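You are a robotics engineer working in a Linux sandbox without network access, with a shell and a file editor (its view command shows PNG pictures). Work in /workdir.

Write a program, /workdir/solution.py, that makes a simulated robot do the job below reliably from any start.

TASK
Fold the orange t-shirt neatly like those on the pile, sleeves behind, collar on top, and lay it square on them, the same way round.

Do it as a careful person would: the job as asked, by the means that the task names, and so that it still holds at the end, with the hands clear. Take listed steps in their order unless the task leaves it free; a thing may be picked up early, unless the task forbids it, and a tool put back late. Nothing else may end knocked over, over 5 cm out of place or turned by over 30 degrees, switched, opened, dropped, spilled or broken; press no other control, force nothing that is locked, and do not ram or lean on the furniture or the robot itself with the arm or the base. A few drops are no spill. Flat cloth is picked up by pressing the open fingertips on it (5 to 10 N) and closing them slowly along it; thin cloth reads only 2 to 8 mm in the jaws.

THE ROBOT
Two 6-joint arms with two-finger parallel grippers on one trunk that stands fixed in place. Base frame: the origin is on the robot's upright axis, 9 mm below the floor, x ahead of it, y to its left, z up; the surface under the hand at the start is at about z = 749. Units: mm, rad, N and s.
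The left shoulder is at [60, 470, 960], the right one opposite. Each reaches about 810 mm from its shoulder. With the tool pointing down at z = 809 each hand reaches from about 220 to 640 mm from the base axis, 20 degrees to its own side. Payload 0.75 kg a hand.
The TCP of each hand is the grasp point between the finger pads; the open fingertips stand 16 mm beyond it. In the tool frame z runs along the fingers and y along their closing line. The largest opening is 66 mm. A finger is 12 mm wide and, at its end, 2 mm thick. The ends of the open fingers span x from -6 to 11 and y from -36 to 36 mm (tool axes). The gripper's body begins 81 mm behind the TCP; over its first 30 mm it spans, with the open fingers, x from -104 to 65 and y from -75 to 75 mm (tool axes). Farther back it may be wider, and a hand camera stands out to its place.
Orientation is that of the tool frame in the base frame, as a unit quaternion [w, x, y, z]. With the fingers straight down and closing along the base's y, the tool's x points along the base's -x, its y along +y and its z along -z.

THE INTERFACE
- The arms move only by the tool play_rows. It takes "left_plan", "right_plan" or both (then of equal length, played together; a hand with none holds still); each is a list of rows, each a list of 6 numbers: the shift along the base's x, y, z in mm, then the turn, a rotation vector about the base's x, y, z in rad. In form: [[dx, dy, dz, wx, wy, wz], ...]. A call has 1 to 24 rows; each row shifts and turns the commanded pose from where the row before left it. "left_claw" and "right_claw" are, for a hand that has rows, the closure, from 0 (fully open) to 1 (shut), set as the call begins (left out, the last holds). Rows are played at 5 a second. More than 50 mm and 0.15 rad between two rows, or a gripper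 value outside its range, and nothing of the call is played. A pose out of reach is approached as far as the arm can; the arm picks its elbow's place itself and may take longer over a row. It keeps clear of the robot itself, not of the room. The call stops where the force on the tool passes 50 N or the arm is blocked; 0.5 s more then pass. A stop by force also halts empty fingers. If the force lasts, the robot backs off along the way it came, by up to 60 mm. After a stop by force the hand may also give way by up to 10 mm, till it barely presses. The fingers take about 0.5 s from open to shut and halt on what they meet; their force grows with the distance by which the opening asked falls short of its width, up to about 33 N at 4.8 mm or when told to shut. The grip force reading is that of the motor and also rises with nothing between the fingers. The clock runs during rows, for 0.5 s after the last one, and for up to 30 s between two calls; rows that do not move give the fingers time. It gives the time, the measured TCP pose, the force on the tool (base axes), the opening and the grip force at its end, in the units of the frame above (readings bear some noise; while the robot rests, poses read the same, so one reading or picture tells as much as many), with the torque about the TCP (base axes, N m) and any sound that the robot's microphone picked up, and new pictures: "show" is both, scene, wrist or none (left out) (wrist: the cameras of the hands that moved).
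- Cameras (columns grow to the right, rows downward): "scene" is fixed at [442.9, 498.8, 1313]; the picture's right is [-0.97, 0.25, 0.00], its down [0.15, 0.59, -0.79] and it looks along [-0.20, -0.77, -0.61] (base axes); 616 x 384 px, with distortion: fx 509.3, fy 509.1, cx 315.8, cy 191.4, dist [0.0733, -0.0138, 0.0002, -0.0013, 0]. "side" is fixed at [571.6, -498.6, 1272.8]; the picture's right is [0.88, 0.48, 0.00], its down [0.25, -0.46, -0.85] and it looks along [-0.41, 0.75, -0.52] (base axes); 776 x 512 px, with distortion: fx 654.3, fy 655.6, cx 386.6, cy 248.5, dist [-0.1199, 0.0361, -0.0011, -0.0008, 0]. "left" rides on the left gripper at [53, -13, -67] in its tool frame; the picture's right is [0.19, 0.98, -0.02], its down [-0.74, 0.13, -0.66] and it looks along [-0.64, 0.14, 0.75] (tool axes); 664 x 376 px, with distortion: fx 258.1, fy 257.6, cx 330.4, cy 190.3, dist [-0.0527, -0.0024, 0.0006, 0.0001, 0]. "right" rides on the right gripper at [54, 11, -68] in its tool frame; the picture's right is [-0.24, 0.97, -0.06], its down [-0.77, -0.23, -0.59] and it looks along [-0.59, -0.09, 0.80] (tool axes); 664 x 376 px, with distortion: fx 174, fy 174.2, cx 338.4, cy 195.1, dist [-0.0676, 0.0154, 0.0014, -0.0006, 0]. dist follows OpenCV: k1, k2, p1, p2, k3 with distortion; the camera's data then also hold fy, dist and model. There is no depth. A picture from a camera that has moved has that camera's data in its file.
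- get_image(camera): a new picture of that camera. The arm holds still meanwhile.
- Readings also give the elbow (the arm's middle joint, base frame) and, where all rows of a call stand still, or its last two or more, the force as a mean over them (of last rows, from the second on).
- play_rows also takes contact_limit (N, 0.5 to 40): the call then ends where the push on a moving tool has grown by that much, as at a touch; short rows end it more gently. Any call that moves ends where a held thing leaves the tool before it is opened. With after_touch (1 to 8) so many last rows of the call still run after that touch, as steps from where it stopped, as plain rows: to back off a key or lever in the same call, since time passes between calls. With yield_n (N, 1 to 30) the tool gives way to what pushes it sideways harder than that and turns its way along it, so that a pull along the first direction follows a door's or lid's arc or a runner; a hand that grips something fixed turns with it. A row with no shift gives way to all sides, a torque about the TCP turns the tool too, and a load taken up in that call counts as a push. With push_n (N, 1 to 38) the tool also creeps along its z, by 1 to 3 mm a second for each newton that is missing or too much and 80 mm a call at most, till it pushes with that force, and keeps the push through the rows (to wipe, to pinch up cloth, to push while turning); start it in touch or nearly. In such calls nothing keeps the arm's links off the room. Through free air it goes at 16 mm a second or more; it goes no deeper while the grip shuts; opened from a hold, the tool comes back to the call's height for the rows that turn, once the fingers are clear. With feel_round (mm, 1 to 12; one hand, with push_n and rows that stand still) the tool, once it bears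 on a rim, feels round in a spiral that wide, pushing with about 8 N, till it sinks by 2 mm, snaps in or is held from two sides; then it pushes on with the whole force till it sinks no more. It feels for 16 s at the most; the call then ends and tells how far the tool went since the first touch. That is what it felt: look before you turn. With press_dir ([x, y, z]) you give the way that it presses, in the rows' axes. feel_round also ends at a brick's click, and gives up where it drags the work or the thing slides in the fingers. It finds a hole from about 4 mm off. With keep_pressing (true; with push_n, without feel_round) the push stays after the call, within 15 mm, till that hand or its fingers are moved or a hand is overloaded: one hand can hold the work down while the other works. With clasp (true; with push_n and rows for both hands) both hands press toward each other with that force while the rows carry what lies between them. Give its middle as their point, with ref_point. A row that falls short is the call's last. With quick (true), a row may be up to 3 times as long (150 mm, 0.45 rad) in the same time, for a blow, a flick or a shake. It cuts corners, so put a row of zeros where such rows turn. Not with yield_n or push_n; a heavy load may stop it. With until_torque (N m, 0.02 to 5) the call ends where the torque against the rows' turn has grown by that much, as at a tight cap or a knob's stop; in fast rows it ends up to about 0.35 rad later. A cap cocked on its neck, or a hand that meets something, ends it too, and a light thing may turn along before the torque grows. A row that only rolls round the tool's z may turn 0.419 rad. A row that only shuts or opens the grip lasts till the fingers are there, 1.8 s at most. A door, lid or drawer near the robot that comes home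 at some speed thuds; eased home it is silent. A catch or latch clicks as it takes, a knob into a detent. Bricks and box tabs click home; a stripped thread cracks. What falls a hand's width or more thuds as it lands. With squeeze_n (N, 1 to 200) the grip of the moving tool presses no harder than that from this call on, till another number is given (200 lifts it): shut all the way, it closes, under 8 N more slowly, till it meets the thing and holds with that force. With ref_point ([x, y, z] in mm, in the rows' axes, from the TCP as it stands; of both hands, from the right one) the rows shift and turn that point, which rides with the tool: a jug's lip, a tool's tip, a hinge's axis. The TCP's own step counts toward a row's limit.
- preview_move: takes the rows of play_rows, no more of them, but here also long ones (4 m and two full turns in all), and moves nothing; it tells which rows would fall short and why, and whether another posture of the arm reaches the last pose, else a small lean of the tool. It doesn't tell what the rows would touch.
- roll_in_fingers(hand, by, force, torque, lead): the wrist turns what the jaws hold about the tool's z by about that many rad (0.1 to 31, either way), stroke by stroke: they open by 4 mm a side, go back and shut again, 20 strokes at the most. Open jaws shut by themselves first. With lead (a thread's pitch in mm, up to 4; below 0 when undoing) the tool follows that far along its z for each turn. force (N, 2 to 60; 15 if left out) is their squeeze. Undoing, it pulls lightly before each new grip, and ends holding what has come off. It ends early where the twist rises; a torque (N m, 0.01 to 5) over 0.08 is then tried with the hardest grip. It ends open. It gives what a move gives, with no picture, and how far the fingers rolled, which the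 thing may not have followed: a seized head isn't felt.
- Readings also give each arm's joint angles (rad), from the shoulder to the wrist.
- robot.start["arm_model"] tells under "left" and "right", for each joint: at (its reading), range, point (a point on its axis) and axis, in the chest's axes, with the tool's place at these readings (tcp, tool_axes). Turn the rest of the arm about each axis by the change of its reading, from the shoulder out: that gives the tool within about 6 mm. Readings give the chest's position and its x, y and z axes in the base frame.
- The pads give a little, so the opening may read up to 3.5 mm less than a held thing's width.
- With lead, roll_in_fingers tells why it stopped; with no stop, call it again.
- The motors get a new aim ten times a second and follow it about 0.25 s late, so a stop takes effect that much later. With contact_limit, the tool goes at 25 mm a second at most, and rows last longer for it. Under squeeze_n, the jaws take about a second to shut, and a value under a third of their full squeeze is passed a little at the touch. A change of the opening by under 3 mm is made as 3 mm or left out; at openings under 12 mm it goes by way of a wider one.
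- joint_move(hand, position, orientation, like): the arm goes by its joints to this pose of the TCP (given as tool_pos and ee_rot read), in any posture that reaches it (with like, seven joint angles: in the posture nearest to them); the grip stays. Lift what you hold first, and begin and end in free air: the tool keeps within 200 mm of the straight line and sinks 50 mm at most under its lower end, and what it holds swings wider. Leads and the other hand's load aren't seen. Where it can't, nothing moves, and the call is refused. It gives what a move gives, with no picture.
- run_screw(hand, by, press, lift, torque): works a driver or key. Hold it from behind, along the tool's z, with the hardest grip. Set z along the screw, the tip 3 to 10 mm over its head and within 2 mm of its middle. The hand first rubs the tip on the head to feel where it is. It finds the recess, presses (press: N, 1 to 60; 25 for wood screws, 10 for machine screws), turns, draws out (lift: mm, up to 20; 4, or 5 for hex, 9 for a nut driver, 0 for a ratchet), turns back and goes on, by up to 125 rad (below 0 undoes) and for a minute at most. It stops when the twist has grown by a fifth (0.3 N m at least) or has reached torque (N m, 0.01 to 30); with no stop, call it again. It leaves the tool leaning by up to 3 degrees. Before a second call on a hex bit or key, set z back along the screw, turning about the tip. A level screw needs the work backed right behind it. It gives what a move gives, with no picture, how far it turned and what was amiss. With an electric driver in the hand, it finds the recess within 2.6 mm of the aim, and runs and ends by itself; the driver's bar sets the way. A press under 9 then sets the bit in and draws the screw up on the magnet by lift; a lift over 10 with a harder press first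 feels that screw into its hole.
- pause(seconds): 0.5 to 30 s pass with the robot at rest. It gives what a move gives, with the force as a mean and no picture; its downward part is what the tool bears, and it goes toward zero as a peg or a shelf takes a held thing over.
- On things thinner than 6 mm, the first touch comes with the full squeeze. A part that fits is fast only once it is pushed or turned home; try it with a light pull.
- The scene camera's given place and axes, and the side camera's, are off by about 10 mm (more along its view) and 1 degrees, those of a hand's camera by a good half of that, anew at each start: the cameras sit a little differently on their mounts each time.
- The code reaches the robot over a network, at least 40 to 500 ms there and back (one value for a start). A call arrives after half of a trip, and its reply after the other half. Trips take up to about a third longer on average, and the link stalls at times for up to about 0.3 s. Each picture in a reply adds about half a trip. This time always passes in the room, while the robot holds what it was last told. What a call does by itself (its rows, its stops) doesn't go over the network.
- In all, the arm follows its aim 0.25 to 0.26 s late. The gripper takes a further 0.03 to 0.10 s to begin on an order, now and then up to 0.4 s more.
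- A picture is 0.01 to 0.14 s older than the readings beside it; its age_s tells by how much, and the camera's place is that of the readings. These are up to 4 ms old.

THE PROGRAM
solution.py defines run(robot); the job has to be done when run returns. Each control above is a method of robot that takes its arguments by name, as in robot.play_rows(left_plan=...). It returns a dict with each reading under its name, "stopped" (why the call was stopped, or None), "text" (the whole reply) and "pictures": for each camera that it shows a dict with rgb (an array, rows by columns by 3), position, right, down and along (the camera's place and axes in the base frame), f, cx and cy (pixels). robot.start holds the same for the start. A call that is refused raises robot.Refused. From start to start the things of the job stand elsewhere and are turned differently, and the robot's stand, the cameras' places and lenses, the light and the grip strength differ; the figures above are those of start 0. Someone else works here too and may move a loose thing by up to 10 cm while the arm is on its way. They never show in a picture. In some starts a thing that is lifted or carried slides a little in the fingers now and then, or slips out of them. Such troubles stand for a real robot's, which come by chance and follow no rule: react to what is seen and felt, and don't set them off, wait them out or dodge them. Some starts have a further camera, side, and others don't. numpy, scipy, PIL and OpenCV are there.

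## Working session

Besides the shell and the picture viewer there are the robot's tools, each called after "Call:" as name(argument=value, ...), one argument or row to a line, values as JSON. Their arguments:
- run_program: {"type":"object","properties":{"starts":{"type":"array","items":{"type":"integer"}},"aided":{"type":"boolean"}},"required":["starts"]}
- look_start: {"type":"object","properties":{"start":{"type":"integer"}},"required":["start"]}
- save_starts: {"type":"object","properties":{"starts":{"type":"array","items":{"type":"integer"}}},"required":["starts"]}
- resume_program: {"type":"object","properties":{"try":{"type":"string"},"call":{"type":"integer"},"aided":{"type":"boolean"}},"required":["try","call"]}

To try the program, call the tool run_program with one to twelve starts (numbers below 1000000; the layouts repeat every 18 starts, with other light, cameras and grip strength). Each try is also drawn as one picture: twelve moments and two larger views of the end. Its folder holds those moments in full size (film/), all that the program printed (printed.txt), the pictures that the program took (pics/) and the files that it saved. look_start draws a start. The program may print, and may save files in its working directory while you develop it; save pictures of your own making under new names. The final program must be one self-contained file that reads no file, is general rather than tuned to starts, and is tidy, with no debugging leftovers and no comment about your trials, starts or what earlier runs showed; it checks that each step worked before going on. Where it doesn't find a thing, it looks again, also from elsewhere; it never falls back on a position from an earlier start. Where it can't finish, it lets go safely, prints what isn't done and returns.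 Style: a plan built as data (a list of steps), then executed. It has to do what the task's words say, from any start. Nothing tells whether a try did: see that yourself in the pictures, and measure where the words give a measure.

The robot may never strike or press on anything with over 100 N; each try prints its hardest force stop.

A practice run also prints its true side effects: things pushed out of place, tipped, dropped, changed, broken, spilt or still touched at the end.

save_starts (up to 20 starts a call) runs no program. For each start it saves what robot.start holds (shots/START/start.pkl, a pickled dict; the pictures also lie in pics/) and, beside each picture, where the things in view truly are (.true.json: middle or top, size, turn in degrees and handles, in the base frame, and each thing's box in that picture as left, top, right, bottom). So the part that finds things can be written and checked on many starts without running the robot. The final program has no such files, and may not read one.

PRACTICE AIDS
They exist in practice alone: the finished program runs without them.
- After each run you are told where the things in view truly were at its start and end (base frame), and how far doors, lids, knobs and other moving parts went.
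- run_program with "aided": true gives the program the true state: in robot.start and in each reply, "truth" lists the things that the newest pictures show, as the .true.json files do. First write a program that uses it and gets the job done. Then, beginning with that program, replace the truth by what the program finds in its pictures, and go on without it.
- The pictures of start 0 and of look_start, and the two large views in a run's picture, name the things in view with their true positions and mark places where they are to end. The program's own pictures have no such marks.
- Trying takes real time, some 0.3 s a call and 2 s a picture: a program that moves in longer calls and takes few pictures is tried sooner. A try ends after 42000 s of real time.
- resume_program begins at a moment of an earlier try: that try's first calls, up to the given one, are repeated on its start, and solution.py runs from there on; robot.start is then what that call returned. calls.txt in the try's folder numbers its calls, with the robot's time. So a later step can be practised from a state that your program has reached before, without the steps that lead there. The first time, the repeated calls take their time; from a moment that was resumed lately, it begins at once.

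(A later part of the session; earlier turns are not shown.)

View /workdir/v/m.png

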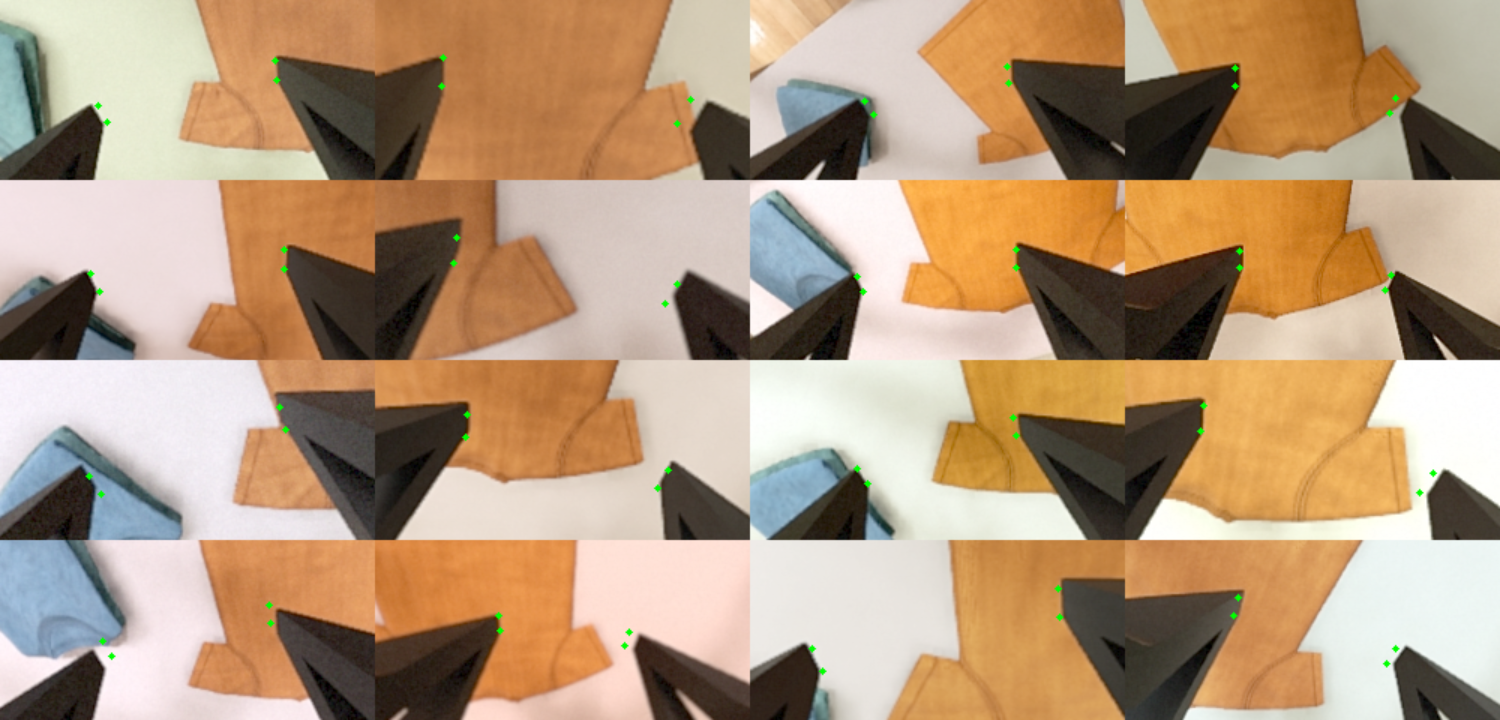

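```bash
cd /workdir && ls && ls runs && cat src/a_geom.py
```

```text
cal.py
cal2.py
cal_fit.pkl
e2.py
e3.py
e4.py
lib0.py
looks.py
mont.py
pics
runs
seg.py
shots
solution.py
src
start0
t_cal.py
util.py
v
002_start0
003_start0
003_start3
003_start4
003_start6
004_start0
004_start1
004_start14
004_start15
004_start2
004_start3
004_start4
004_start9
005_start0
005_start14
005_start15
005_start2
005_start3
005_start4
005_start5
005_start9
"""Folds the orange t-shirt like those on the pile and lays it square on them."""
from collections import namedtuple

import cv2
import numpy as np
from scipy import ndimage
from scipy.optimize import least_squares
from scipy.spatial.transform import Rotation as Rot

HANDS = ("left", "right")
SIDE = {"left": 1, "right": -1}
TIP = 16.0                  # fingertips beyond the TCP, mm
JAW = 66.0                  # largest opening, mm
DEG = np.pi / 180
UP = np.array([0.0, 0.0, 1.0])
DOWN = Rot.from_matrix(np.diag([-1.0, 1.0, -1.0]))

Pose = namedtuple("Pose", "tip rot")        # fingertips' middle and tool axes


class Failed(Exception):
    """A step did not work."""


# ---------------------------------------------------------------- geometry

def unit(angle):
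    return np.array([np.cos(angle), np.sin(angle)])


def wrap(angle):
    return (angle + np.pi) % (2 * np.pi) - np.pi


def heading(v):
    return np.arctan2(v[1], v[0])


def normed(v):
    return v / (np.linalg.norm(v) + 1e-9)


def yawed(angle):
    """Fingers straight down, the hand's camera looking toward this heading."""
    return Rot.from_rotvec(angle * UP) * DOWN


def lean(direction, angle):
    """The turn that swings downward fingers toward a level direction."""
    return Rot.from_rotvec(angle * normed(np.array([direction[1], -direction[0], 0.0])))


class Frame:
    """A frame in the table's plane: u runs along its heading, v to the left of it."""

    def __init__(self, origin, angle):
        self.origin, self.angle = np.array(origin, float), angle
        self.axes = np.array([unit(angle), unit(angle + np.pi / 2)])

    def at(self, u, v):
        return self.origin + np.array([u, v]) @ self.axes

    def local(self, points):
        return (np.asarray(points) - self.origin) @ self.axes.T


def outline_distance(polygon, points):
    """Signed distance of points from a clockwise polygon, positive outside."""
    edge = np.roll(polygon, -1, 0) - polygon
    rel = points[:, None] - polygon
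    along = np.clip((rel * edge).sum(2) / (edge * edge).sum(1), 0, 1)
    gap = rel - along[..., None] * edge
    k = (gap * gap).sum(2).argmin(1)
    gap, edge = gap[np.arange(len(points)), k], edge[k]
    return np.linalg.norm(gap, axis=1) * np.sign(edge[:, 0] * gap[:, 1] - edge[:, 1] * gap[:, 0])


# ---------------------------------------------------------------- arms

class Arm:
    """One arm's reach, and how far its readings and its camera are off."""

    # Joint zeros (deg), sag at shoulder and wrist (deg), shift of the tool (mm),
    # shift (mm) and turn (deg) of the camera on its bracket.
    SPREAD = np.array([0.7, 0.7, 0.7, 2.5, 2.5, 2.5, 0.4, 0.4, 4, 4, 4, 6, 6, 8, 0.35, 0.35, 0.35])

    def __init__(self, start, hand):
        model = start["arm_model"][hand]
        joints = np.array(model["point"]) + start["chest position"]
        self.shoulder = joints[1]
        self.upper = np.linalg.norm(joints[3] - joints[1])
        self.fore = np.linalg.norm(joints[5] - joints[3])
        self.hand = np.linalg.norm(np.array(model["tcp"]) - model["point"][5]) + TIP
        self.home = self.joint_effects(read_pose(start, hand))
        self.errors = np.zeros(len(self.SPREAD))

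    def wrist(self, pose):
        """The wrist's place, from the shoulder."""
        return pose.tip - self.hand * pose.rot.apply(UP) - self.shoulder

    def upper_arm_slope(self, wrist):
        span = np.linalg.norm(wrist)
        cosine = (self.upper ** 2 + span ** 2 - self.fore ** 2) / (2 * self.upper * span)
        return np.arcsin(wrist[2] / span) + np.arccos(np.clip(cosine, -1, 1))

    def reaches(self, pose):
        wrist = self.wrist(pose)
        return (np.linalg.norm(wrist) < 0.96 * (self.upper + self.fore)
                and self.upper_arm_slope(wrist) > 12 * DEG)

    def within_reach(self, pose, level_jaws=False):
        """The pose, leaned no more than the reach needs; with level_jaws, about the closing line."""
        away = self.wrist(pose)
        axis = lean(away, 1).as_rotvec()
        if level_jaws:
            closing = pose.rot.apply([0, 1, 0])
            axis = closing * np.sign(closing @ axis)
        for angle in np.arange(0, 40 if level_jaws else 70) * DEG:
            leaned = Pose(pose.tip, Rot.from_rotvec(angle * axis) * pose.rot)
            if self.reaches(leaned):
                return leaned
        return self.within_reach(leaned) if level_jaws else leaned

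    def joint_effects(self, pose):
        """The tool's turn and shift for a degree of each joint zero and of each sag."""
        wrist, tool = self.wrist(pose), pose.rot.apply(UP)
        out, slope = normed(wrist * [1, 1, 0]), self.upper_arm_slope(wrist)
        elbow = self.upper * (np.cos(slope) * out + np.sin(slope) * UP)
        fore, pitch = normed(wrist - elbow), np.cross(UP, out)
        axes = np.array([UP, pitch, pitch, fore, normed(np.cross(fore, tool)), tool,
                         pitch * (wrist @ out - 450) / 400, np.cross(UP, tool)])
        pivots = np.array([0 * UP, 0 * UP, elbow, wrist, wrist, wrist, 0 * UP, wrist])
        return axes * DEG, np.cross(axes, pose.tip - self.shoulder - pivots) * DEG

    def offset(self, effects):
        """The turn and the shift that lead from the read pose to the true one."""
        joints = self.errors[:8] + [0, 0, 0, 0, 0, 0, 0.6, 0.7]
        return (Rot.from_rotvec(joints @ effects[0]),
                joints @ (effects[1] - self.home[1]) + self.errors[8:11])

    def true_pose(self, read):
        turn, shift = self.offset(self.joint_effects(read))
        return Pose(read.tip + shift, turn * read.rot)

    def as_read(self, true):
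        turn, shift = self.offset(self.joint_effects(true))
        return Pose(true.tip - shift, turn.inv() * true.rot)


def read_pose(reply, hand):
    w, x, y, z = reply[hand + "_ee_rot"]
    rot = Rot.from_quat([x, y, z, w])
    return Pose(np.array(reply[hand + "_tool_pos"]) + TIP * rot.apply(UP), rot)
```

```bash
cd /workdir && cat src/b_vision.py && cat t_cal.py
```

```text
# ---------------------------------------------------------------- pictures

def orange_mask(rgb):
    r, g, b = cv2.split(cv2.GaussianBlur(rgb.astype(np.float32), (0, 0), 1.0))
    warm, red = (r - b) / (r + b + 16), (r - g) / (r + g + 16)
    hue = (g - b) / np.maximum(r - b, 1)
    core = (warm > 0.36) & (red > 0.14) & (hue > 0.2) & (r > 50)
    if core.sum() < 100:
        return core
    mask = (warm > 0.62 * np.percentile(warm[core], 70)) & (red > 0.08) & (hue > 0.1)
    return ndimage.binary_opening(mask, np.ones((3, 3)))


class View:
    """One picture, with what is needed to lay its pixels out on a level plane."""

    def __init__(self, name, picture, arm=None, read=None):
        self.name, self.picture, self.rgb = name, picture, picture["rgb"]
        self.arm, self.read = arm, read
        self.place = np.array(picture["position"], float)
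        self.axes = np.array([picture["right"], picture["down"], picture["along"]], float)
        self.effects = arm.joint_effects(read) if arm else None
        self.errors = np.zeros(6)       # this picture's own shift (mm) and turn (deg)

    def camera(self):
        """The camera's corrected place and axes."""
        place, turn = self.place + self.errors[:3], Rot.from_rotvec(self.errors[3:] * DEG)
        if self.arm:
            tool_turn, shift = self.arm.offset(self.effects)
            bracket = self.read.rot.apply(self.arm.errors[11:].reshape(2, 3))
            place = self.read.tip + shift + tool_turn.apply(place + bracket[0] - self.read.tip)
            turn = turn * tool_turn * Rot.from_rotvec(bracket[1] * DEG)
        return place, turn.apply(self.axes)

    def distort(self, x, y):
        """Pixels of rays (x, y, 1), and the lens' stretch there."""
        p = self.picture
        k1, k2, p1, p2, k3 = p.get("dist", np.zeros(5))
        r2 = x * x + y * y
        gain = 1 + r2 * (k1 + r2 * (k2 + r2 * k3))
        col = p["cx"] + p["f"] * (x * gain + 2 * p1 * x * y + p2 * (r2 + 2 * x * x))
        row = p["cy"] + p.get("fy", p["f"]) * (y * gain + 2 * p2 * x * y + p1 * (r2 + 2 * y * y))
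        return np.stack([col, row], -1), 1 + r2 * (3 * k1 + r2 * (5 * k2 + 7 * r2 * k3))

    def rays(self, pixels):
        """Rays through pixels in the camera's axes, without those beyond the lens' range."""
        ray = np.zeros((len(pixels), 2))
        for _ in range(40):
            seen, stretch = self.distort(*ray.T)
            ray += (pixels - seen) / (self.picture["f"] * np.maximum(stretch, 1)[:, None])
            ray = np.clip(ray, -5, 5)
        return np.c_[ray, np.ones(len(ray))][np.linalg.norm(pixels - seen, axis=1) < 0.3]

    def on_plane(self, rays, z):
        """Where rays meet the plane at height z, and how far from the camera that is."""
        place, axes = self.camera()
        way = rays @ axes
        way = way * ((z - place[2]) / np.minimum(way[:, 2], -1e-3))[:, None]
        return place[:2] + way[:, :2], np.linalg.norm(way, axis=1)

    def pixels(self, points):
        """The pixels of points, and which of them the picture covers."""
        place, axes = self.camera()
        x, y, depth = np.moveaxis((points - place) @ axes.T, -1, 0)
        x, y = x / np.maximum(depth, 1), y / np.maximum(depth, 1)
        pixels, stretch = self.distort(x, y)
        inside = ((pixels > 1) & (pixels < np.array(self.rgb.shape[1::-1]) - 2)).all(-1)
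        return pixels, inside & (depth > 1) & (stretch > 0.2) & (x * x + y * y < 6)

    def blobs_near(self, mask, z, centre, radius):
        """The parts of a mask that lie near a place on the plane."""
        labels, count = ndimage.label(mask)
        kept = np.zeros_like(mask)
        for label in np.flatnonzero(np.bincount(labels.ravel())[1:] > 150) + 1:
            rays = self.rays(np.argwhere(labels == label)[::25, ::-1])
            places = self.on_plane(rays, z)[0]
            if len(rays) and np.median(np.linalg.norm(places - centre, axis=1)) < radius:
                kept |= labels == label
        return kept

    def edge_rays(self, mask, every=3):
        """Rays through the mask's outline where it borders on the pale table."""
        contours = cv2.findContours(mask.astype(np.uint8), cv2.RETR_EXTERNAL, cv2.CHAIN_APPROX_NONE)[0]
        contours = [c[:, 0].astype(float) for c in contours if len(c) > 40]
        if not contours:
            return np.zeros((0, 3))
        points, tangents = (np.vstack([ndimage.gaussian_filter1d(c, width, 0, order, mode="wrap")
                                       for c in contours])[::every] for width, order in ((1, 0), (2.5, 1)))
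        normals = tangents[:, ::-1] * [-1, 1] / (np.linalg.norm(tangents, axis=1)[:, None] + 1e-9)
        steps = np.arange(-4, 5.1, 0.5)
        across = (points[:, None] + steps[:, None] * normals[:, None]).astype(np.float32)
        colours = cv2.remap(cv2.GaussianBlur(self.rgb.astype(np.float32), (0, 0), 0.7),
                            across, None, cv2.INTER_LINEAR)
        inner, outer = colours[:, :2].mean(1), colours[:, -2:].mean(1)
        pale = (outer > inner * [0.5, 0.9, 1.4] + [0, 0, 6]).all(1)
        rise = (colours[..., 2] - inner[:, 2:]) / np.maximum(outer - inner, 1)[:, 2:]
        shift = steps[-1] + 0.25 - 0.5 * np.clip((rise - 0.2) / 0.4, 0, 1).sum(1)
        rays = self.rays((points + shift[:, None] * normals)[pale])
        return rays[rays @ self.axes[:, 2] < -0.3 * np.linalg.norm(rays, axis=1)]


# ---------------------------------------------------------------- the flat shirt

# Half the cut of a t-shirt as (u from the hem, v from the middle), mm; it is scaled to what is seen.
CUT = {"hem": (0, 166.5), "armpit": (261, 164.4), "cuff": (246, 206.5), "sleeve": (346, 252.5),
       "shoulder": (407.5, 135), "yoke": (433.5, 63.5), "collar": (444, 50.5), "nape": (434, 28)}


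def shirt_outline(scale):
    half = np.array(list(CUT.values())) * scale
    return np.vstack([half, half[::-1] * [1, -1]])


def place_outline(points, polygon, angles):
    """The frame in which a polygon best matches edge points, and the mean miss in mm."""
    points = points[::max(1, len(points) // 250)]

    def misses(x):
        return outline_distance(polygon, Frame(x[:2], x[2] * DEG).local(points))

    middle, half = np.median(points, axis=0), polygon[:, 0].max() / 2
    best = min((least_squares(misses, np.r_[middle - half * unit(a), a / DEG], loss="soft_l1",
                              f_scale=8, max_nfev=40) for a in angles), key=lambda fit: fit.cost)
    return Frame(best.x[:2], wrap(best.x[2] * DEG)), np.abs(best.fun).mean()


def calibrate(arms, sightings, frame, z):
    """Fits the shirt's place, height and size together with the arms' and cameras' errors.

    sightings pairs each view with the rays through the flat shirt's outline in it."""
    shirt = np.zeros(6)
    start = np.r_[frame.origin, frame.angle, z, 1, 1]
    everything = range(len(sightings))
    blocks = [(shirt, np.array([50, 50, 0.2, 30, 0.03, 0.02]), everything)]
    blocks += [(arm.errors, Arm.SPREAD, [k for k in everything if sightings[k][0].arm is arm])
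               for arm in arms]
    blocks += [(view.errors, np.repeat([0.5, 0.1] if view.arm else [10, 0.8], 3), [k])
               for k, (view, _) in enumerate(sightings)]
    unknowns = [(values, i, spread[i], seen_in) for values, spread, seen_in in blocks
                for i in range(len(values))]
    first = np.cumsum([0] + [len(rays) for _, rays in sightings])

    def current():
        x, y, angle, height, size, breadth = start + shirt
        return Frame((x, y), angle), height, size * np.array([1, breadth])

    def misses(k):
        place, height, scale = current()
        points, distance = sightings[k][0].on_plane(sightings[k][1], height)
        return outline_distance(shirt_outline(scale), place.local(points)) * 300 / distance

    for tolerance in (30, 20, 12, 8, 5, 3, 2, 2):
        miss = np.concatenate([misses(k) for k in everything])
        slopes = np.zeros((len(miss), len(unknowns)))
        for column, (values, i, spread, seen_in) in enumerate(unknowns):
            values[i] += 1e-3 * spread
            for k in seen_in:
                rows = slice(first[k], first[k + 1])
                slopes[rows, column] = (misses(k) - miss[rows]) / 1e-3
            values[i] -= 1e-3 * spread
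        weighted = slopes.T / (1.5 * (tolerance ** 2 + miss ** 2))
        prior = np.array([values[i] / spread for values, i, spread, _ in unknowns])
        step = np.linalg.solve(weighted @ slopes + np.eye(len(unknowns)), weighted @ miss + prior)
        for (values, i, spread, _), change in zip(unknowns, step):
            values[i] -= change * spread
    return (*current(), [np.median(np.abs(misses(k))) for k in everything])


import pickle,glob,time,sys
exec(open('src/a_geom.py').read()+open('src/b_vision.py').read())
np.set_printoptions(suppress=True,precision=1,linewidth=220)
use=eval(sys.argv[1]); ims=[]
for d in sorted(glob.glob('runs/005_*')):
    data=pickle.load(open(d+'/cal.pkl','rb')); st=data[0][0]; o=data[0][1]['orange t-shirt']
    arms={h:Arm(st,h) for h in HANDS}; t0=time.time()
    def sight(i):
        r=data[i][0]; out=[]
        for c,p in r['pictures'].items():
            v=View(c,p,arms[c],read_pose(r,c)) if c in arms else View(c,p)
            ry=v.edge_rays(v.blobs_near(orange_mask(v.rgb),742,(460,60),380),6)
            if len(ry)>20: out.append((v,ry))
        return out
    S=sum([sight(i) for i in use],[])
    f,m=place_outline(np.vstack([v.on_plane(r,742)[0] for v,r in S]),shirt_outline(1),np.arange(0,360,45)*DEG)
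    f,z,sc,mm=calibrate(arms.values(),S,f,742); t=time.time()-t0
    T=sum([sight(i) for i in range(15) if i not in use],[])
    e=[np.median(abs(outline_distance(shirt_outline(sc),f.local(v.on_plane(r,z)[0])))) for v,r in T]
    oc=np.array(o['own_corners'])[:,:2]
    print(d[9:],'%.1fs'%t,'hem',f.origin-(oc[0]+oc[1])/2,'z %.1f'%(z-o['centre'][2]),(sc-1)*100,'fit %.1f %.1f'%(np.mean(mm),max(mm)),'test',np.mean(e or [0]).round(1),np.max(e or [0]).round(1),[a.errors[11:14] for a in arms.values()])
    for v,_ in S[:4]:
        if v.arm:
            tp=v.arm.true_pose(v.read); im=v.rgb[...,::-1].copy(); im=(255*(im/255)**0.6).astype('u1')
            px=v.pixels(tp.tip+tp.rot.apply([[x,y,0] for x in(-4,4) for y in (-33,33)]))[0]
            for q in px: cv2.circle(im,tuple(q.round().astype(int).tolist()),2,(0,255,0),-1)
            c=px.mean(0).astype(int); ims.append(im[c[1]-60:c[1]+60,c[0]-125:c[0]+125])
cv2.imwrite('v/m.png',cv2.resize(np.vstack([np.hstack(ims[i:i+4]) for i in range(0,16,4)]),None,fx=1.5,fy=1.5))
```

```bash
cd /workdir && cat lib0.py && cat e3.py && cat e4.py
```

```text
import numpy as np, time
from scipy.spatial.transform import Rotation as Rot, Slerp
HANDS=('left','right')
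SH={'left':np.array([60,470,960.]),'right':np.array([60,-470,960.])}
DOWN=Rot.from_matrix(np.diag([-1.,1,-1]))
REACH=588
def Rq(q): return Rot.from_quat([q[1],q[2],q[3],q[0]])
def rz(a): return Rot.from_rotvec([0,0,a])
def unit(a): return np.array([np.cos(a),np.sin(a)])
def lean(d,a):
    "turn that swings downward fingers toward the level direction d"
    d=np.asarray(d,float)[:2]; d=d/np.linalg.norm(d)
    return Rot.from_rotvec(a*np.array([d[1],-d[0],0]))
def over(h,tip,R):
    w=tip-216*R.apply([0,0,1])-SH[h]; D=np.linalg.norm(w)
    if D>REACH: return True
    el=np.arcsin(w[2]/D)+np.arccos((305.9**2+D*D-300**2)/(2*305.9*D))
    return el<np.radians(10)
def reach(h,tip,R):
    tip=np.asarray(tip,float)
    d=tip-216*R.apply([0,0,1])-SH[h]
    for a in np.arange(0,1.3,0.01):
        R2=lean(d,a)*R
        if not over(h,tip,R2): break
    else: print('UNREACHABLE',h,tip)
    return tip,R2
LOG=open('log.txt','w')
def print(*a): LOG.write(' '.join(map(str,a))+'\n'); LOG.flush()
KEYS={426:0,454:1,434:2,443:3,419:4,462:5,437:6,428:7,502:8,458:9,453:10,486:11,491:12,496:13,468:14,513:15,455:16,466:17}
rad=np.radians
def P3(xy,z): return np.array([xy[0],xy[1],z],float)
class Arms:
    def __init__(s,robot):
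        s.robot=robot; s.last=st=robot.start; s.truth={o['name']:o for o in st.get('truth',[])}
        s.cmd={h:(np.array(st[h+'_tool_pos']),Rq(st[h+'_ee_rot'])) for h in HANDS}
        s.t0=time.time(); s.n=0
    def tip(s,h): return s.cmd[h][0]+16*s.cmd[h][1].apply([0,0,1])
    def mtip(s,h): return np.array(s.last[h+'_tool_pos'])+16*Rq(s.last[h+'_ee_rot']).apply([0,0,1])
    def note(s,r):
        s.n+=1
        for o in r.get('truth',[]): s.truth[o['name']]=o
    def pic(s,c):
        r=s.robot.get_image(camera=c); s.note(r); return r['pictures'][c]
    def shirt(s,tag=''):
        o=s.truth['orange t-shirt']; print('   SHIRT',tag,{k:o[k] for k in o if k!='name'}); return o
    def go(s,tag,paths,step=45,turn=0.14,claw={},hold=0,**kw):
        "paths: hand -> list of (tip, R), equally many"
        rows={h:[] for h in paths}; cur=dict(s.cmd)
        for i in range(len(next(iter(paths.values())))):
            d={}
            for h in paths:
                tip,R=paths[h][i]; p=np.asarray(tip)-16*R.apply([0,0,1])
                d[h]=np.r_[p-cur[h][0],(R*cur[h][1].inv()).as_rotvec()]; cur[h]=(p,R)
            n=int(np.ceil(max(max(np.linalg.norm(v[:3])/step,np.linalg.norm(v[3:])/turn,1e-6) for v in d.values())))
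            for h in paths: rows[h]+=[(d[h]/n).tolist()]*n
        for h in paths: rows[h]+=[[0.]*6]*hold
        N=len(next(iter(rows.values()))); show=kw.pop('show',None)
        for i in range(0,N,24):
            a={h+'_plan':rows[h][i:i+24] for h in paths}
            a.update({h+'_claw':claw[h] for h in claw})
            if show and i+24>=N: a['show']=show
            r=s.last=s.robot.play_rows(**a,**kw); s.note(r)
            if r['stopped']: break
        s.cmd=cur
        for h in paths:
            print(s.n,tag,h[0],'t',r['clock'],'cmd',s.tip(h).round(0),'err',(s.mtip(h)-s.tip(h)).round(1),'rot',np.degrees((Rq(r[h+'_ee_rot'])*s.cmd[h][1].inv()).as_rotvec()).round(1),'z',s.cmd[h][1].apply([0,0,1]).round(2),'F',r[h+'_contact_force'],'w',r[h+'_grip_width'],r['stopped'] or '',[l for l in r['text'].split('\n') if 'short' in l] or '',round(time.time()-s.t0))
            if r['stopped']: s.cmd[h]=(np.array(r[h+'_tool_pos']),Rq(r[h+'_ee_rot']))
        return r
def frame(o):
    oc=np.array(o['own_corners'])[:,:2]; hem=(oc[0]+oc[1])/2
    d=np.array(o['neck'][:2])-hem
    return np.r_[hem,np.arctan2(d[1],d[0])]
def at(f,u,v): return f[:2]+u*unit(f[2])+v*unit(f[2]+np.pi/2)

def slide(A,z,f,g,pts,yaw,depth=-5,spread=6):
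    c0,c1=at(f,220,0),at(g,220,0); da=g[2]-f[2]
    mid=(np.array(pts['left'])+pts['right'])/2
    def W(h,t,dz):
        a=f[2]+t*da; q=np.r_[c0+(c1-c0)*t-220*unit(a),a]
        p=np.array(pts[h],float); p+=(p-mid)/np.linalg.norm(p-mid)*spread/2*(t>0)
        return reach(h,P3(at(q,*p),z+dz),rz(yaw[h]+(t-1)*da)*DOWN)
    n=int(max(np.linalg.norm(W(h,.5,0)[0]-W(h,0,0)[0])+np.linalg.norm(W(h,.5,0)[0]-W(h,1,0)[0]) for h in HANDS)/25+abs(da)*3)+1
    A.go('above',{h:[W(h,0,50)] for h in HANDS},claw={h:1 for h in HANDS})
    A.go('press',{h:[W(h,0,depth-3)] for h in HANDS},step=20)
    A.go('slide',{h:[W(h,t,depth) for t in np.linspace(0,1,n+1)[1:]] for h in HANDS})
    A.go('up',{h:[W(h,1,70)] for h in HANDS})
def swing(A,goal,**kw):
    "free move with the yaw interpolated the way the wrists allow"
    paths={}
    for h,(tip,R) in goal.items():
        def yw(t,R):
            zz=R.apply([0,0,1]); ax=np.cross([0,0,-1],zz); T=Rot.from_rotvec(ax/(np.linalg.norm(ax)+1e-9)*np.arccos(np.clip(-zz[2],-1,1)))
            x=-(T.inv()*R).apply([1,0,0]); w=t-216*zz-SH[h]; az=np.arctan2(w[1],w[0])
            return az+(np.arctan2(x[1],x[0])-az+np.pi)%(2*np.pi)-np.pi,T.as_rotvec()
        t0=A.tip(h); y0,T0=yw(t0,A.cmd[h][1]); y1,T1=yw(tip,R)
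        paths[h]=[reach(h,t0+(tip-t0)*t,Rot.from_rotvec(T0+(T1-T0)*t)*rz(y0+(y1-y0)*t)*DOWN) for t in (1/3,2/3,1)]
    return A.go('swing',paths,**kw)
def look(A,z,c,tag):
    goal={}
    for h,s in (('left',1),('right',-1)):
        tip=np.array([330,c[1]+s*230 if abs(c[1])<200 else s*250,z+330]); d=np.r_[c,z]-tip
        yaw=np.arctan2(d[1],d[0]); goal[h]=reach(h,tip,lean(d,np.arctan2(np.hypot(*d[:2])+55,420)-rad(22))*rz(yaw)*DOWN)
    r=swing(A,goal,claw={h:0 for h in HANDS},show='both')
    import pickle; pickle.dump((r['pictures'],A.truth,z),open('look_%s.pkl'%tag,'wb'))
    return A.shirt(tag)
def sidefold(A,z,f,s,V):
    w,a=V['w'],V['a']
    E={'right':(V.get('hu',50),166.5),'left':(315,236)}; yaw={'right':f[2],'left':f[2]-np.pi}
    out=s*unit(f[2]+np.pi/2)
    def W(h,v,dz,tilt=0): return reach(h,P3(at(f,E[h][0],s*(v+w/2)),z+dz),lean(out,tilt)*rz(yaw[h])*DOWN)
    g={h:E[h][1]-a for h in HANDS}; e={h:2*92+12-g[h] for h in HANDS}
    swing(A,{h:W(h,g[h],40) for h in HANDS},claw={h:1-w/66 for h in HANDS},show='wrist')
    A.go('press',{h:[W(h,g[h],-7)] for h in HANDS},step=16)
    A.go('close',{h:[W(h,g[h],-5)] for h in HANDS},claw={h:1 for h in HANDS},hold=2,show='wrist',**V.get('kw',{}))
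    T=np.linspace(0,1,13)[1:]
    def arc(h,t):
        d=(g[h]-e[h])/2
        return W(h,(g[h]+e[h])/2+d*np.cos(np.pi*t),V.get('H',0.8)*d*np.sin(np.pi*t)+5+10*t,rad(V['tilt'])*max(0,2*t-1))
    A.go('arc1',{h:[arc(h,t) for t in T[:6]] for h in HANDS},show='both')
    A.go('arc2',{h:[arc(h,t) for t in T[6:]] for h in HANDS},show='both')
    A.go('open',{h:[arc(h,1)] for h in HANDS},claw={h:0.7 for h in HANDS},hold=1)
    A.go('away',{h:[W(h,e[h]-30,25,rad(V['tilt'])),W(h,e[h]-45,80,rad(V['tilt']))] for h in HANDS},step=20)
    return np.r_[at(f,0,s*w/2),f[2]]
def run(robot):
    A=Arms(robot); o=A.shirt(); f=frame(o); z=o['centre'][2]-2
    k=KEYS[int(o['centre'][0])]
    V=[dict(w=40,a=25,tilt=30),dict(w=30,a=18,tilt=30),dict(w=56,a=35,tilt=30),dict(w=40,a=25,tilt=0,kw=dict(squeeze_n=30))][k%4]
    print(V)
    g=np.array([495,-135,np.pi/2])
    slide(A,z,f,g,{'left':(330,130),'right':(75,-80)},{'left':rad(30),'right':rad(90)})
    f=frame(look(A,z,at(g,220,0),'1')); print('want',g,'got',f)
    f=sidefold(A,z,f,1,V)
    o=look(A,z,at(f,220,0),'2'); print('expect',at(f,0,-166.5),at(f,434,0))
    def fr(o):
        p=np.array(o['own_corners'][0][:2]); d=np.array(o['neck'][:2])-p; a=np.arctan2(d[1],d[0])-np.arctan2(166.5,434)
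        return np.r_[p+166.5*unit(a+np.pi/2),a]
    g=np.array([320,-135,np.pi/2])
    slide(A,z,fr(o),g,{'left':(350,55),'right':(70,55)},{'left':rad(-60),'right':rad(60)})
    f=fr(look(A,z,at(g,220,0),'3')); print('want',g,'got',f)
    f=sidefold(A,z,f,-1,V)
    look(A,z,at(f,220,0),'4'); print('frame',f)
def run(robot):
    import pickle
    A=Arms(robot); o=A.shirt(); f=frame(o); z=o['centre'][2]-2
    data=[]
    def keep(r): data.append(({k:v for k,v in r.items() if k!='text'},dict(A.truth)))
    keep(robot.start)
    # x, |y|, height, yaw (mirrored), lean forward
    for x,y,hh,yaw,ln in [(330,200,330,60,15),(420,250,330,90,15),(300,150,380,20,5),(260,130,260,0,10),(330,140,150,90,0),(330,140,150,0,0),(480,160,150,90,0),
                       (520,220,150,130,0),(540,240,250,150,10),(330,220,120,90,10),(300,140,120,45,0),(450,140,120,0,0),(450,140,200,-90,-25),(380,330,300,90,20)]:
        goal={}
        for h,s in (('left',1),('right',-1)):
            a=-s*rad(yaw); goal[h]=reach(h,[x,s*y+30,z+hh],lean(unit(a),rad(ln))*rz(a)*DOWN)
        keep(swing(A,goal,show='wrist',hold=1))
    for c in ('scene','side'):
        data.append(({'pictures':{c:A.pic(c)}},dict(A.truth)))
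    pickle.dump(data,open('cal.pkl','wb'))
```

```bash
cd /workdir && cat util.py looks.py mont.py
```

```text
import cv2, numpy as np, pickle, json, glob, os
def proj(cam, P):
    P=np.asarray(P,float)
    R=np.array([cam['right'],cam['down'],cam['along']],float)
    q=(P-np.asarray(cam['position']))@R.T
    z=np.maximum(q[...,2],1e-3)
    x=q[...,0]/z; y=q[...,1]/z
    k1,k2,p1,p2,k3=cam['dist']
    r2=x*x+y*y
    g=1+k1*r2+k2*r2*r2+k3*r2**3
    xd=x*g+2*p1*x*y+p2*(r2+2*x*x); yd=y*g+p1*(r2+2*y*y)+2*p2*x*y
    ok=(q[...,2]>1)&(1+3*k1*r2+5*k2*r2*r2>0.1)&(r2<9)
    return np.stack([cam['f']*xd+cam['cx'],cam['fy']*yd+cam['cy']],-1),ok
def ortho(cam,z,x0=100,x1=900,y0=-750,y1=550,s=1.0):
    # picture up = +x, picture left = +y
    xs=np.arange(x1,x0,-s); ys=np.arange(y1,y0,-s)
    X,Y=np.meshgrid(xs,ys,indexing='ij')
    uv,ok=proj(cam,np.stack([X,Y,X*0+z],-1))
    uv[~ok]=-10
    return cv2.remap(cam['rgb'],uv[...,0].astype('f4'),uv[...,1].astype('f4'),cv2.INTER_CUBIC)
def start(s): return pickle.load(open(f'/workdir/shots/{s}/start.pkl','rb'))
def truth(s):
    seen={}
    for f in glob.glob(f'/workdir/shots/{s}/pics/*.true.json'):
        for o in json.load(open(f))['things']: seen[o['name']]=o
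    return seen
def loadpic(png):
    c=json.load(open(png[:-4]+'.json')); c['rgb']=cv2.imread(png)[...,::-1].copy(); return c
import sys
from util import *
run=sys.argv[1]; tags=sys.argv[2].split(','); S=float(sys.argv[3]); half=[float(x) for x in sys.argv[4].split(',')]
cols=[]
for d in sorted(glob.glob(f'runs/{run}_*'),key=lambda d:int(d.split('start')[1].split('_')[0])):
    col=[]
    for t in tags:
        t,c=t.split(':')
        try: pics,T,z=pickle.load(open(f'{d}/look_{t}.pkl','rb'))
        except Exception: col.append(np.zeros((len(np.arange(0,2*half[0],S)),len(np.arange(0,2*half[1],S)),3),'u1')); continue
        o=T['orange t-shirt']; x,y,zz=o['centre']
        im=ortho(pics[{'l':'left','r':'right','s':'scene'}[c]],zz,x-half[0],x+half[0],y-half[1],y+half[1],S)[...,::-1].copy()
        cv2.putText(im,d.split('start')[1]+':'+t,(3,16),0,0.55,(255,0,0),2); col.append(im)
    cols.append(np.vstack(col))
n=int(sys.argv[5]) if len(sys.argv)>5 else len(cols)
while len(cols)%n: cols.append(cols[0]*0)
cv2.imwrite('v/m.png',np.vstack([np.hstack(cols[i:i+n]) for i in range(0,len(cols),n)]))
import sys,cv2,numpy as np,glob,os
def mont(files,out,cols=3,w=560):
    ims=[]
    for f in files:
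        im=cv2.imread(f); im=cv2.resize(im,(w,int(w*0.6)),interpolation=cv2.INTER_AREA)
        cv2.putText(im,os.path.basename(f)[:-4],(5,18),0,0.55,(0,255,255),2); ims.append(im)
    while len(ims)%cols: ims.append(ims[0]*0)
    cv2.imwrite(out,np.vstack([np.hstack(ims[i:i+cols]) for i in range(0,len(ims),cols)]))
if __name__=='__main__':
    mont(sys.argv[3:],'/workdir/v/m.png',int(sys.argv[1]),int(sys.argv[2]))
```

```bash
cd /workdir && python looks.py 004 4:l,4:r 1.6 180,300 4; ls runs/004_start2 runs/004_start2/film; cat runs/004_start2/calls.txt | cut -c1-150; tail -4 runs/004_start2/log.txt | cut -c1-900
```

```text
runs/004_start2:
calls.txt
film
film.png
log.txt
look_1.pkl
look_2.pkl
look_3.pkl
look_4.pkl
pics
printed.txt
solution.py

runs/004_start2/film:
00_0s.png
01_7s.png
02_11s.png
03_20s.png
04_26s.png
05_30s.png
06_35s.png
07_39s.png
08_44s.png
09_48s.png
10_54s.png
11_54s.png
1 2.1 s play_rows
2 3.3 s play_rows
3 7.4 s play_rows
4 8.3 s play_rows
5 11.3 s play_rows
6 13.8 s play_rows
7 15.0 s play_rows
8 16.2 s play_rows
9 18.0 s play_rows
10 20.0 s play_rows
11 26.3 s play_rows
12 27.9 s play_rows
13 30.2 s play_rows
14 32.3 s play_rows
15 33.5 s play_rows
16 35.2 s play_rows
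17 36.2 s play_rows
18 38.6 s play_rows
19 41.1 s play_rows
20 42.3 s play_rows
21 44.0 s play_rows
22 45.8 s play_rows
23 47.8 s play_rows
24 49.5 s play_rows
25 51.2 s play_rows
26 53.6 s play_rows
26 swing l t 53.6 cmd [ 330.  312. 1063.] err [-2.8 -0.1  0.8] rot [-0.4  1.9  0.1] z [ 0.02 -0.21 -0.98] F [-3.6, 0.3, -3.0] w 65.5   706
26 swing r t 53.6 cmd [ 330. -148. 1063.] err [-1.2  2.6 -8.8] rot [-1.2  2.4  0.3] z [ 0.02  0.21 -0.98] F [0.1, -0.5, -2.5] w 65.9   706
   SHIRT 4 {'centre': [351.0, 89.0, 740.0], 'corners': [[435.0, -138.0, 747.0], [439.0, 283.0, 736.0], [267.0, 286.0, 742.0], [255.0, -137.0, 735.0]], 'top_z': 768.0, 'own_corners': [[380.0, -133.0, 743.0], [308.0, -128.0, 757.0], [393.0, 192.0, 752.0], [335.0, 191.0, 767.0]], 'lies_open': 0.53, 'neck': [358.0, 289.0, 734.0]}
frame [ 354.50045194 -138.35381817    1.57335097]
```

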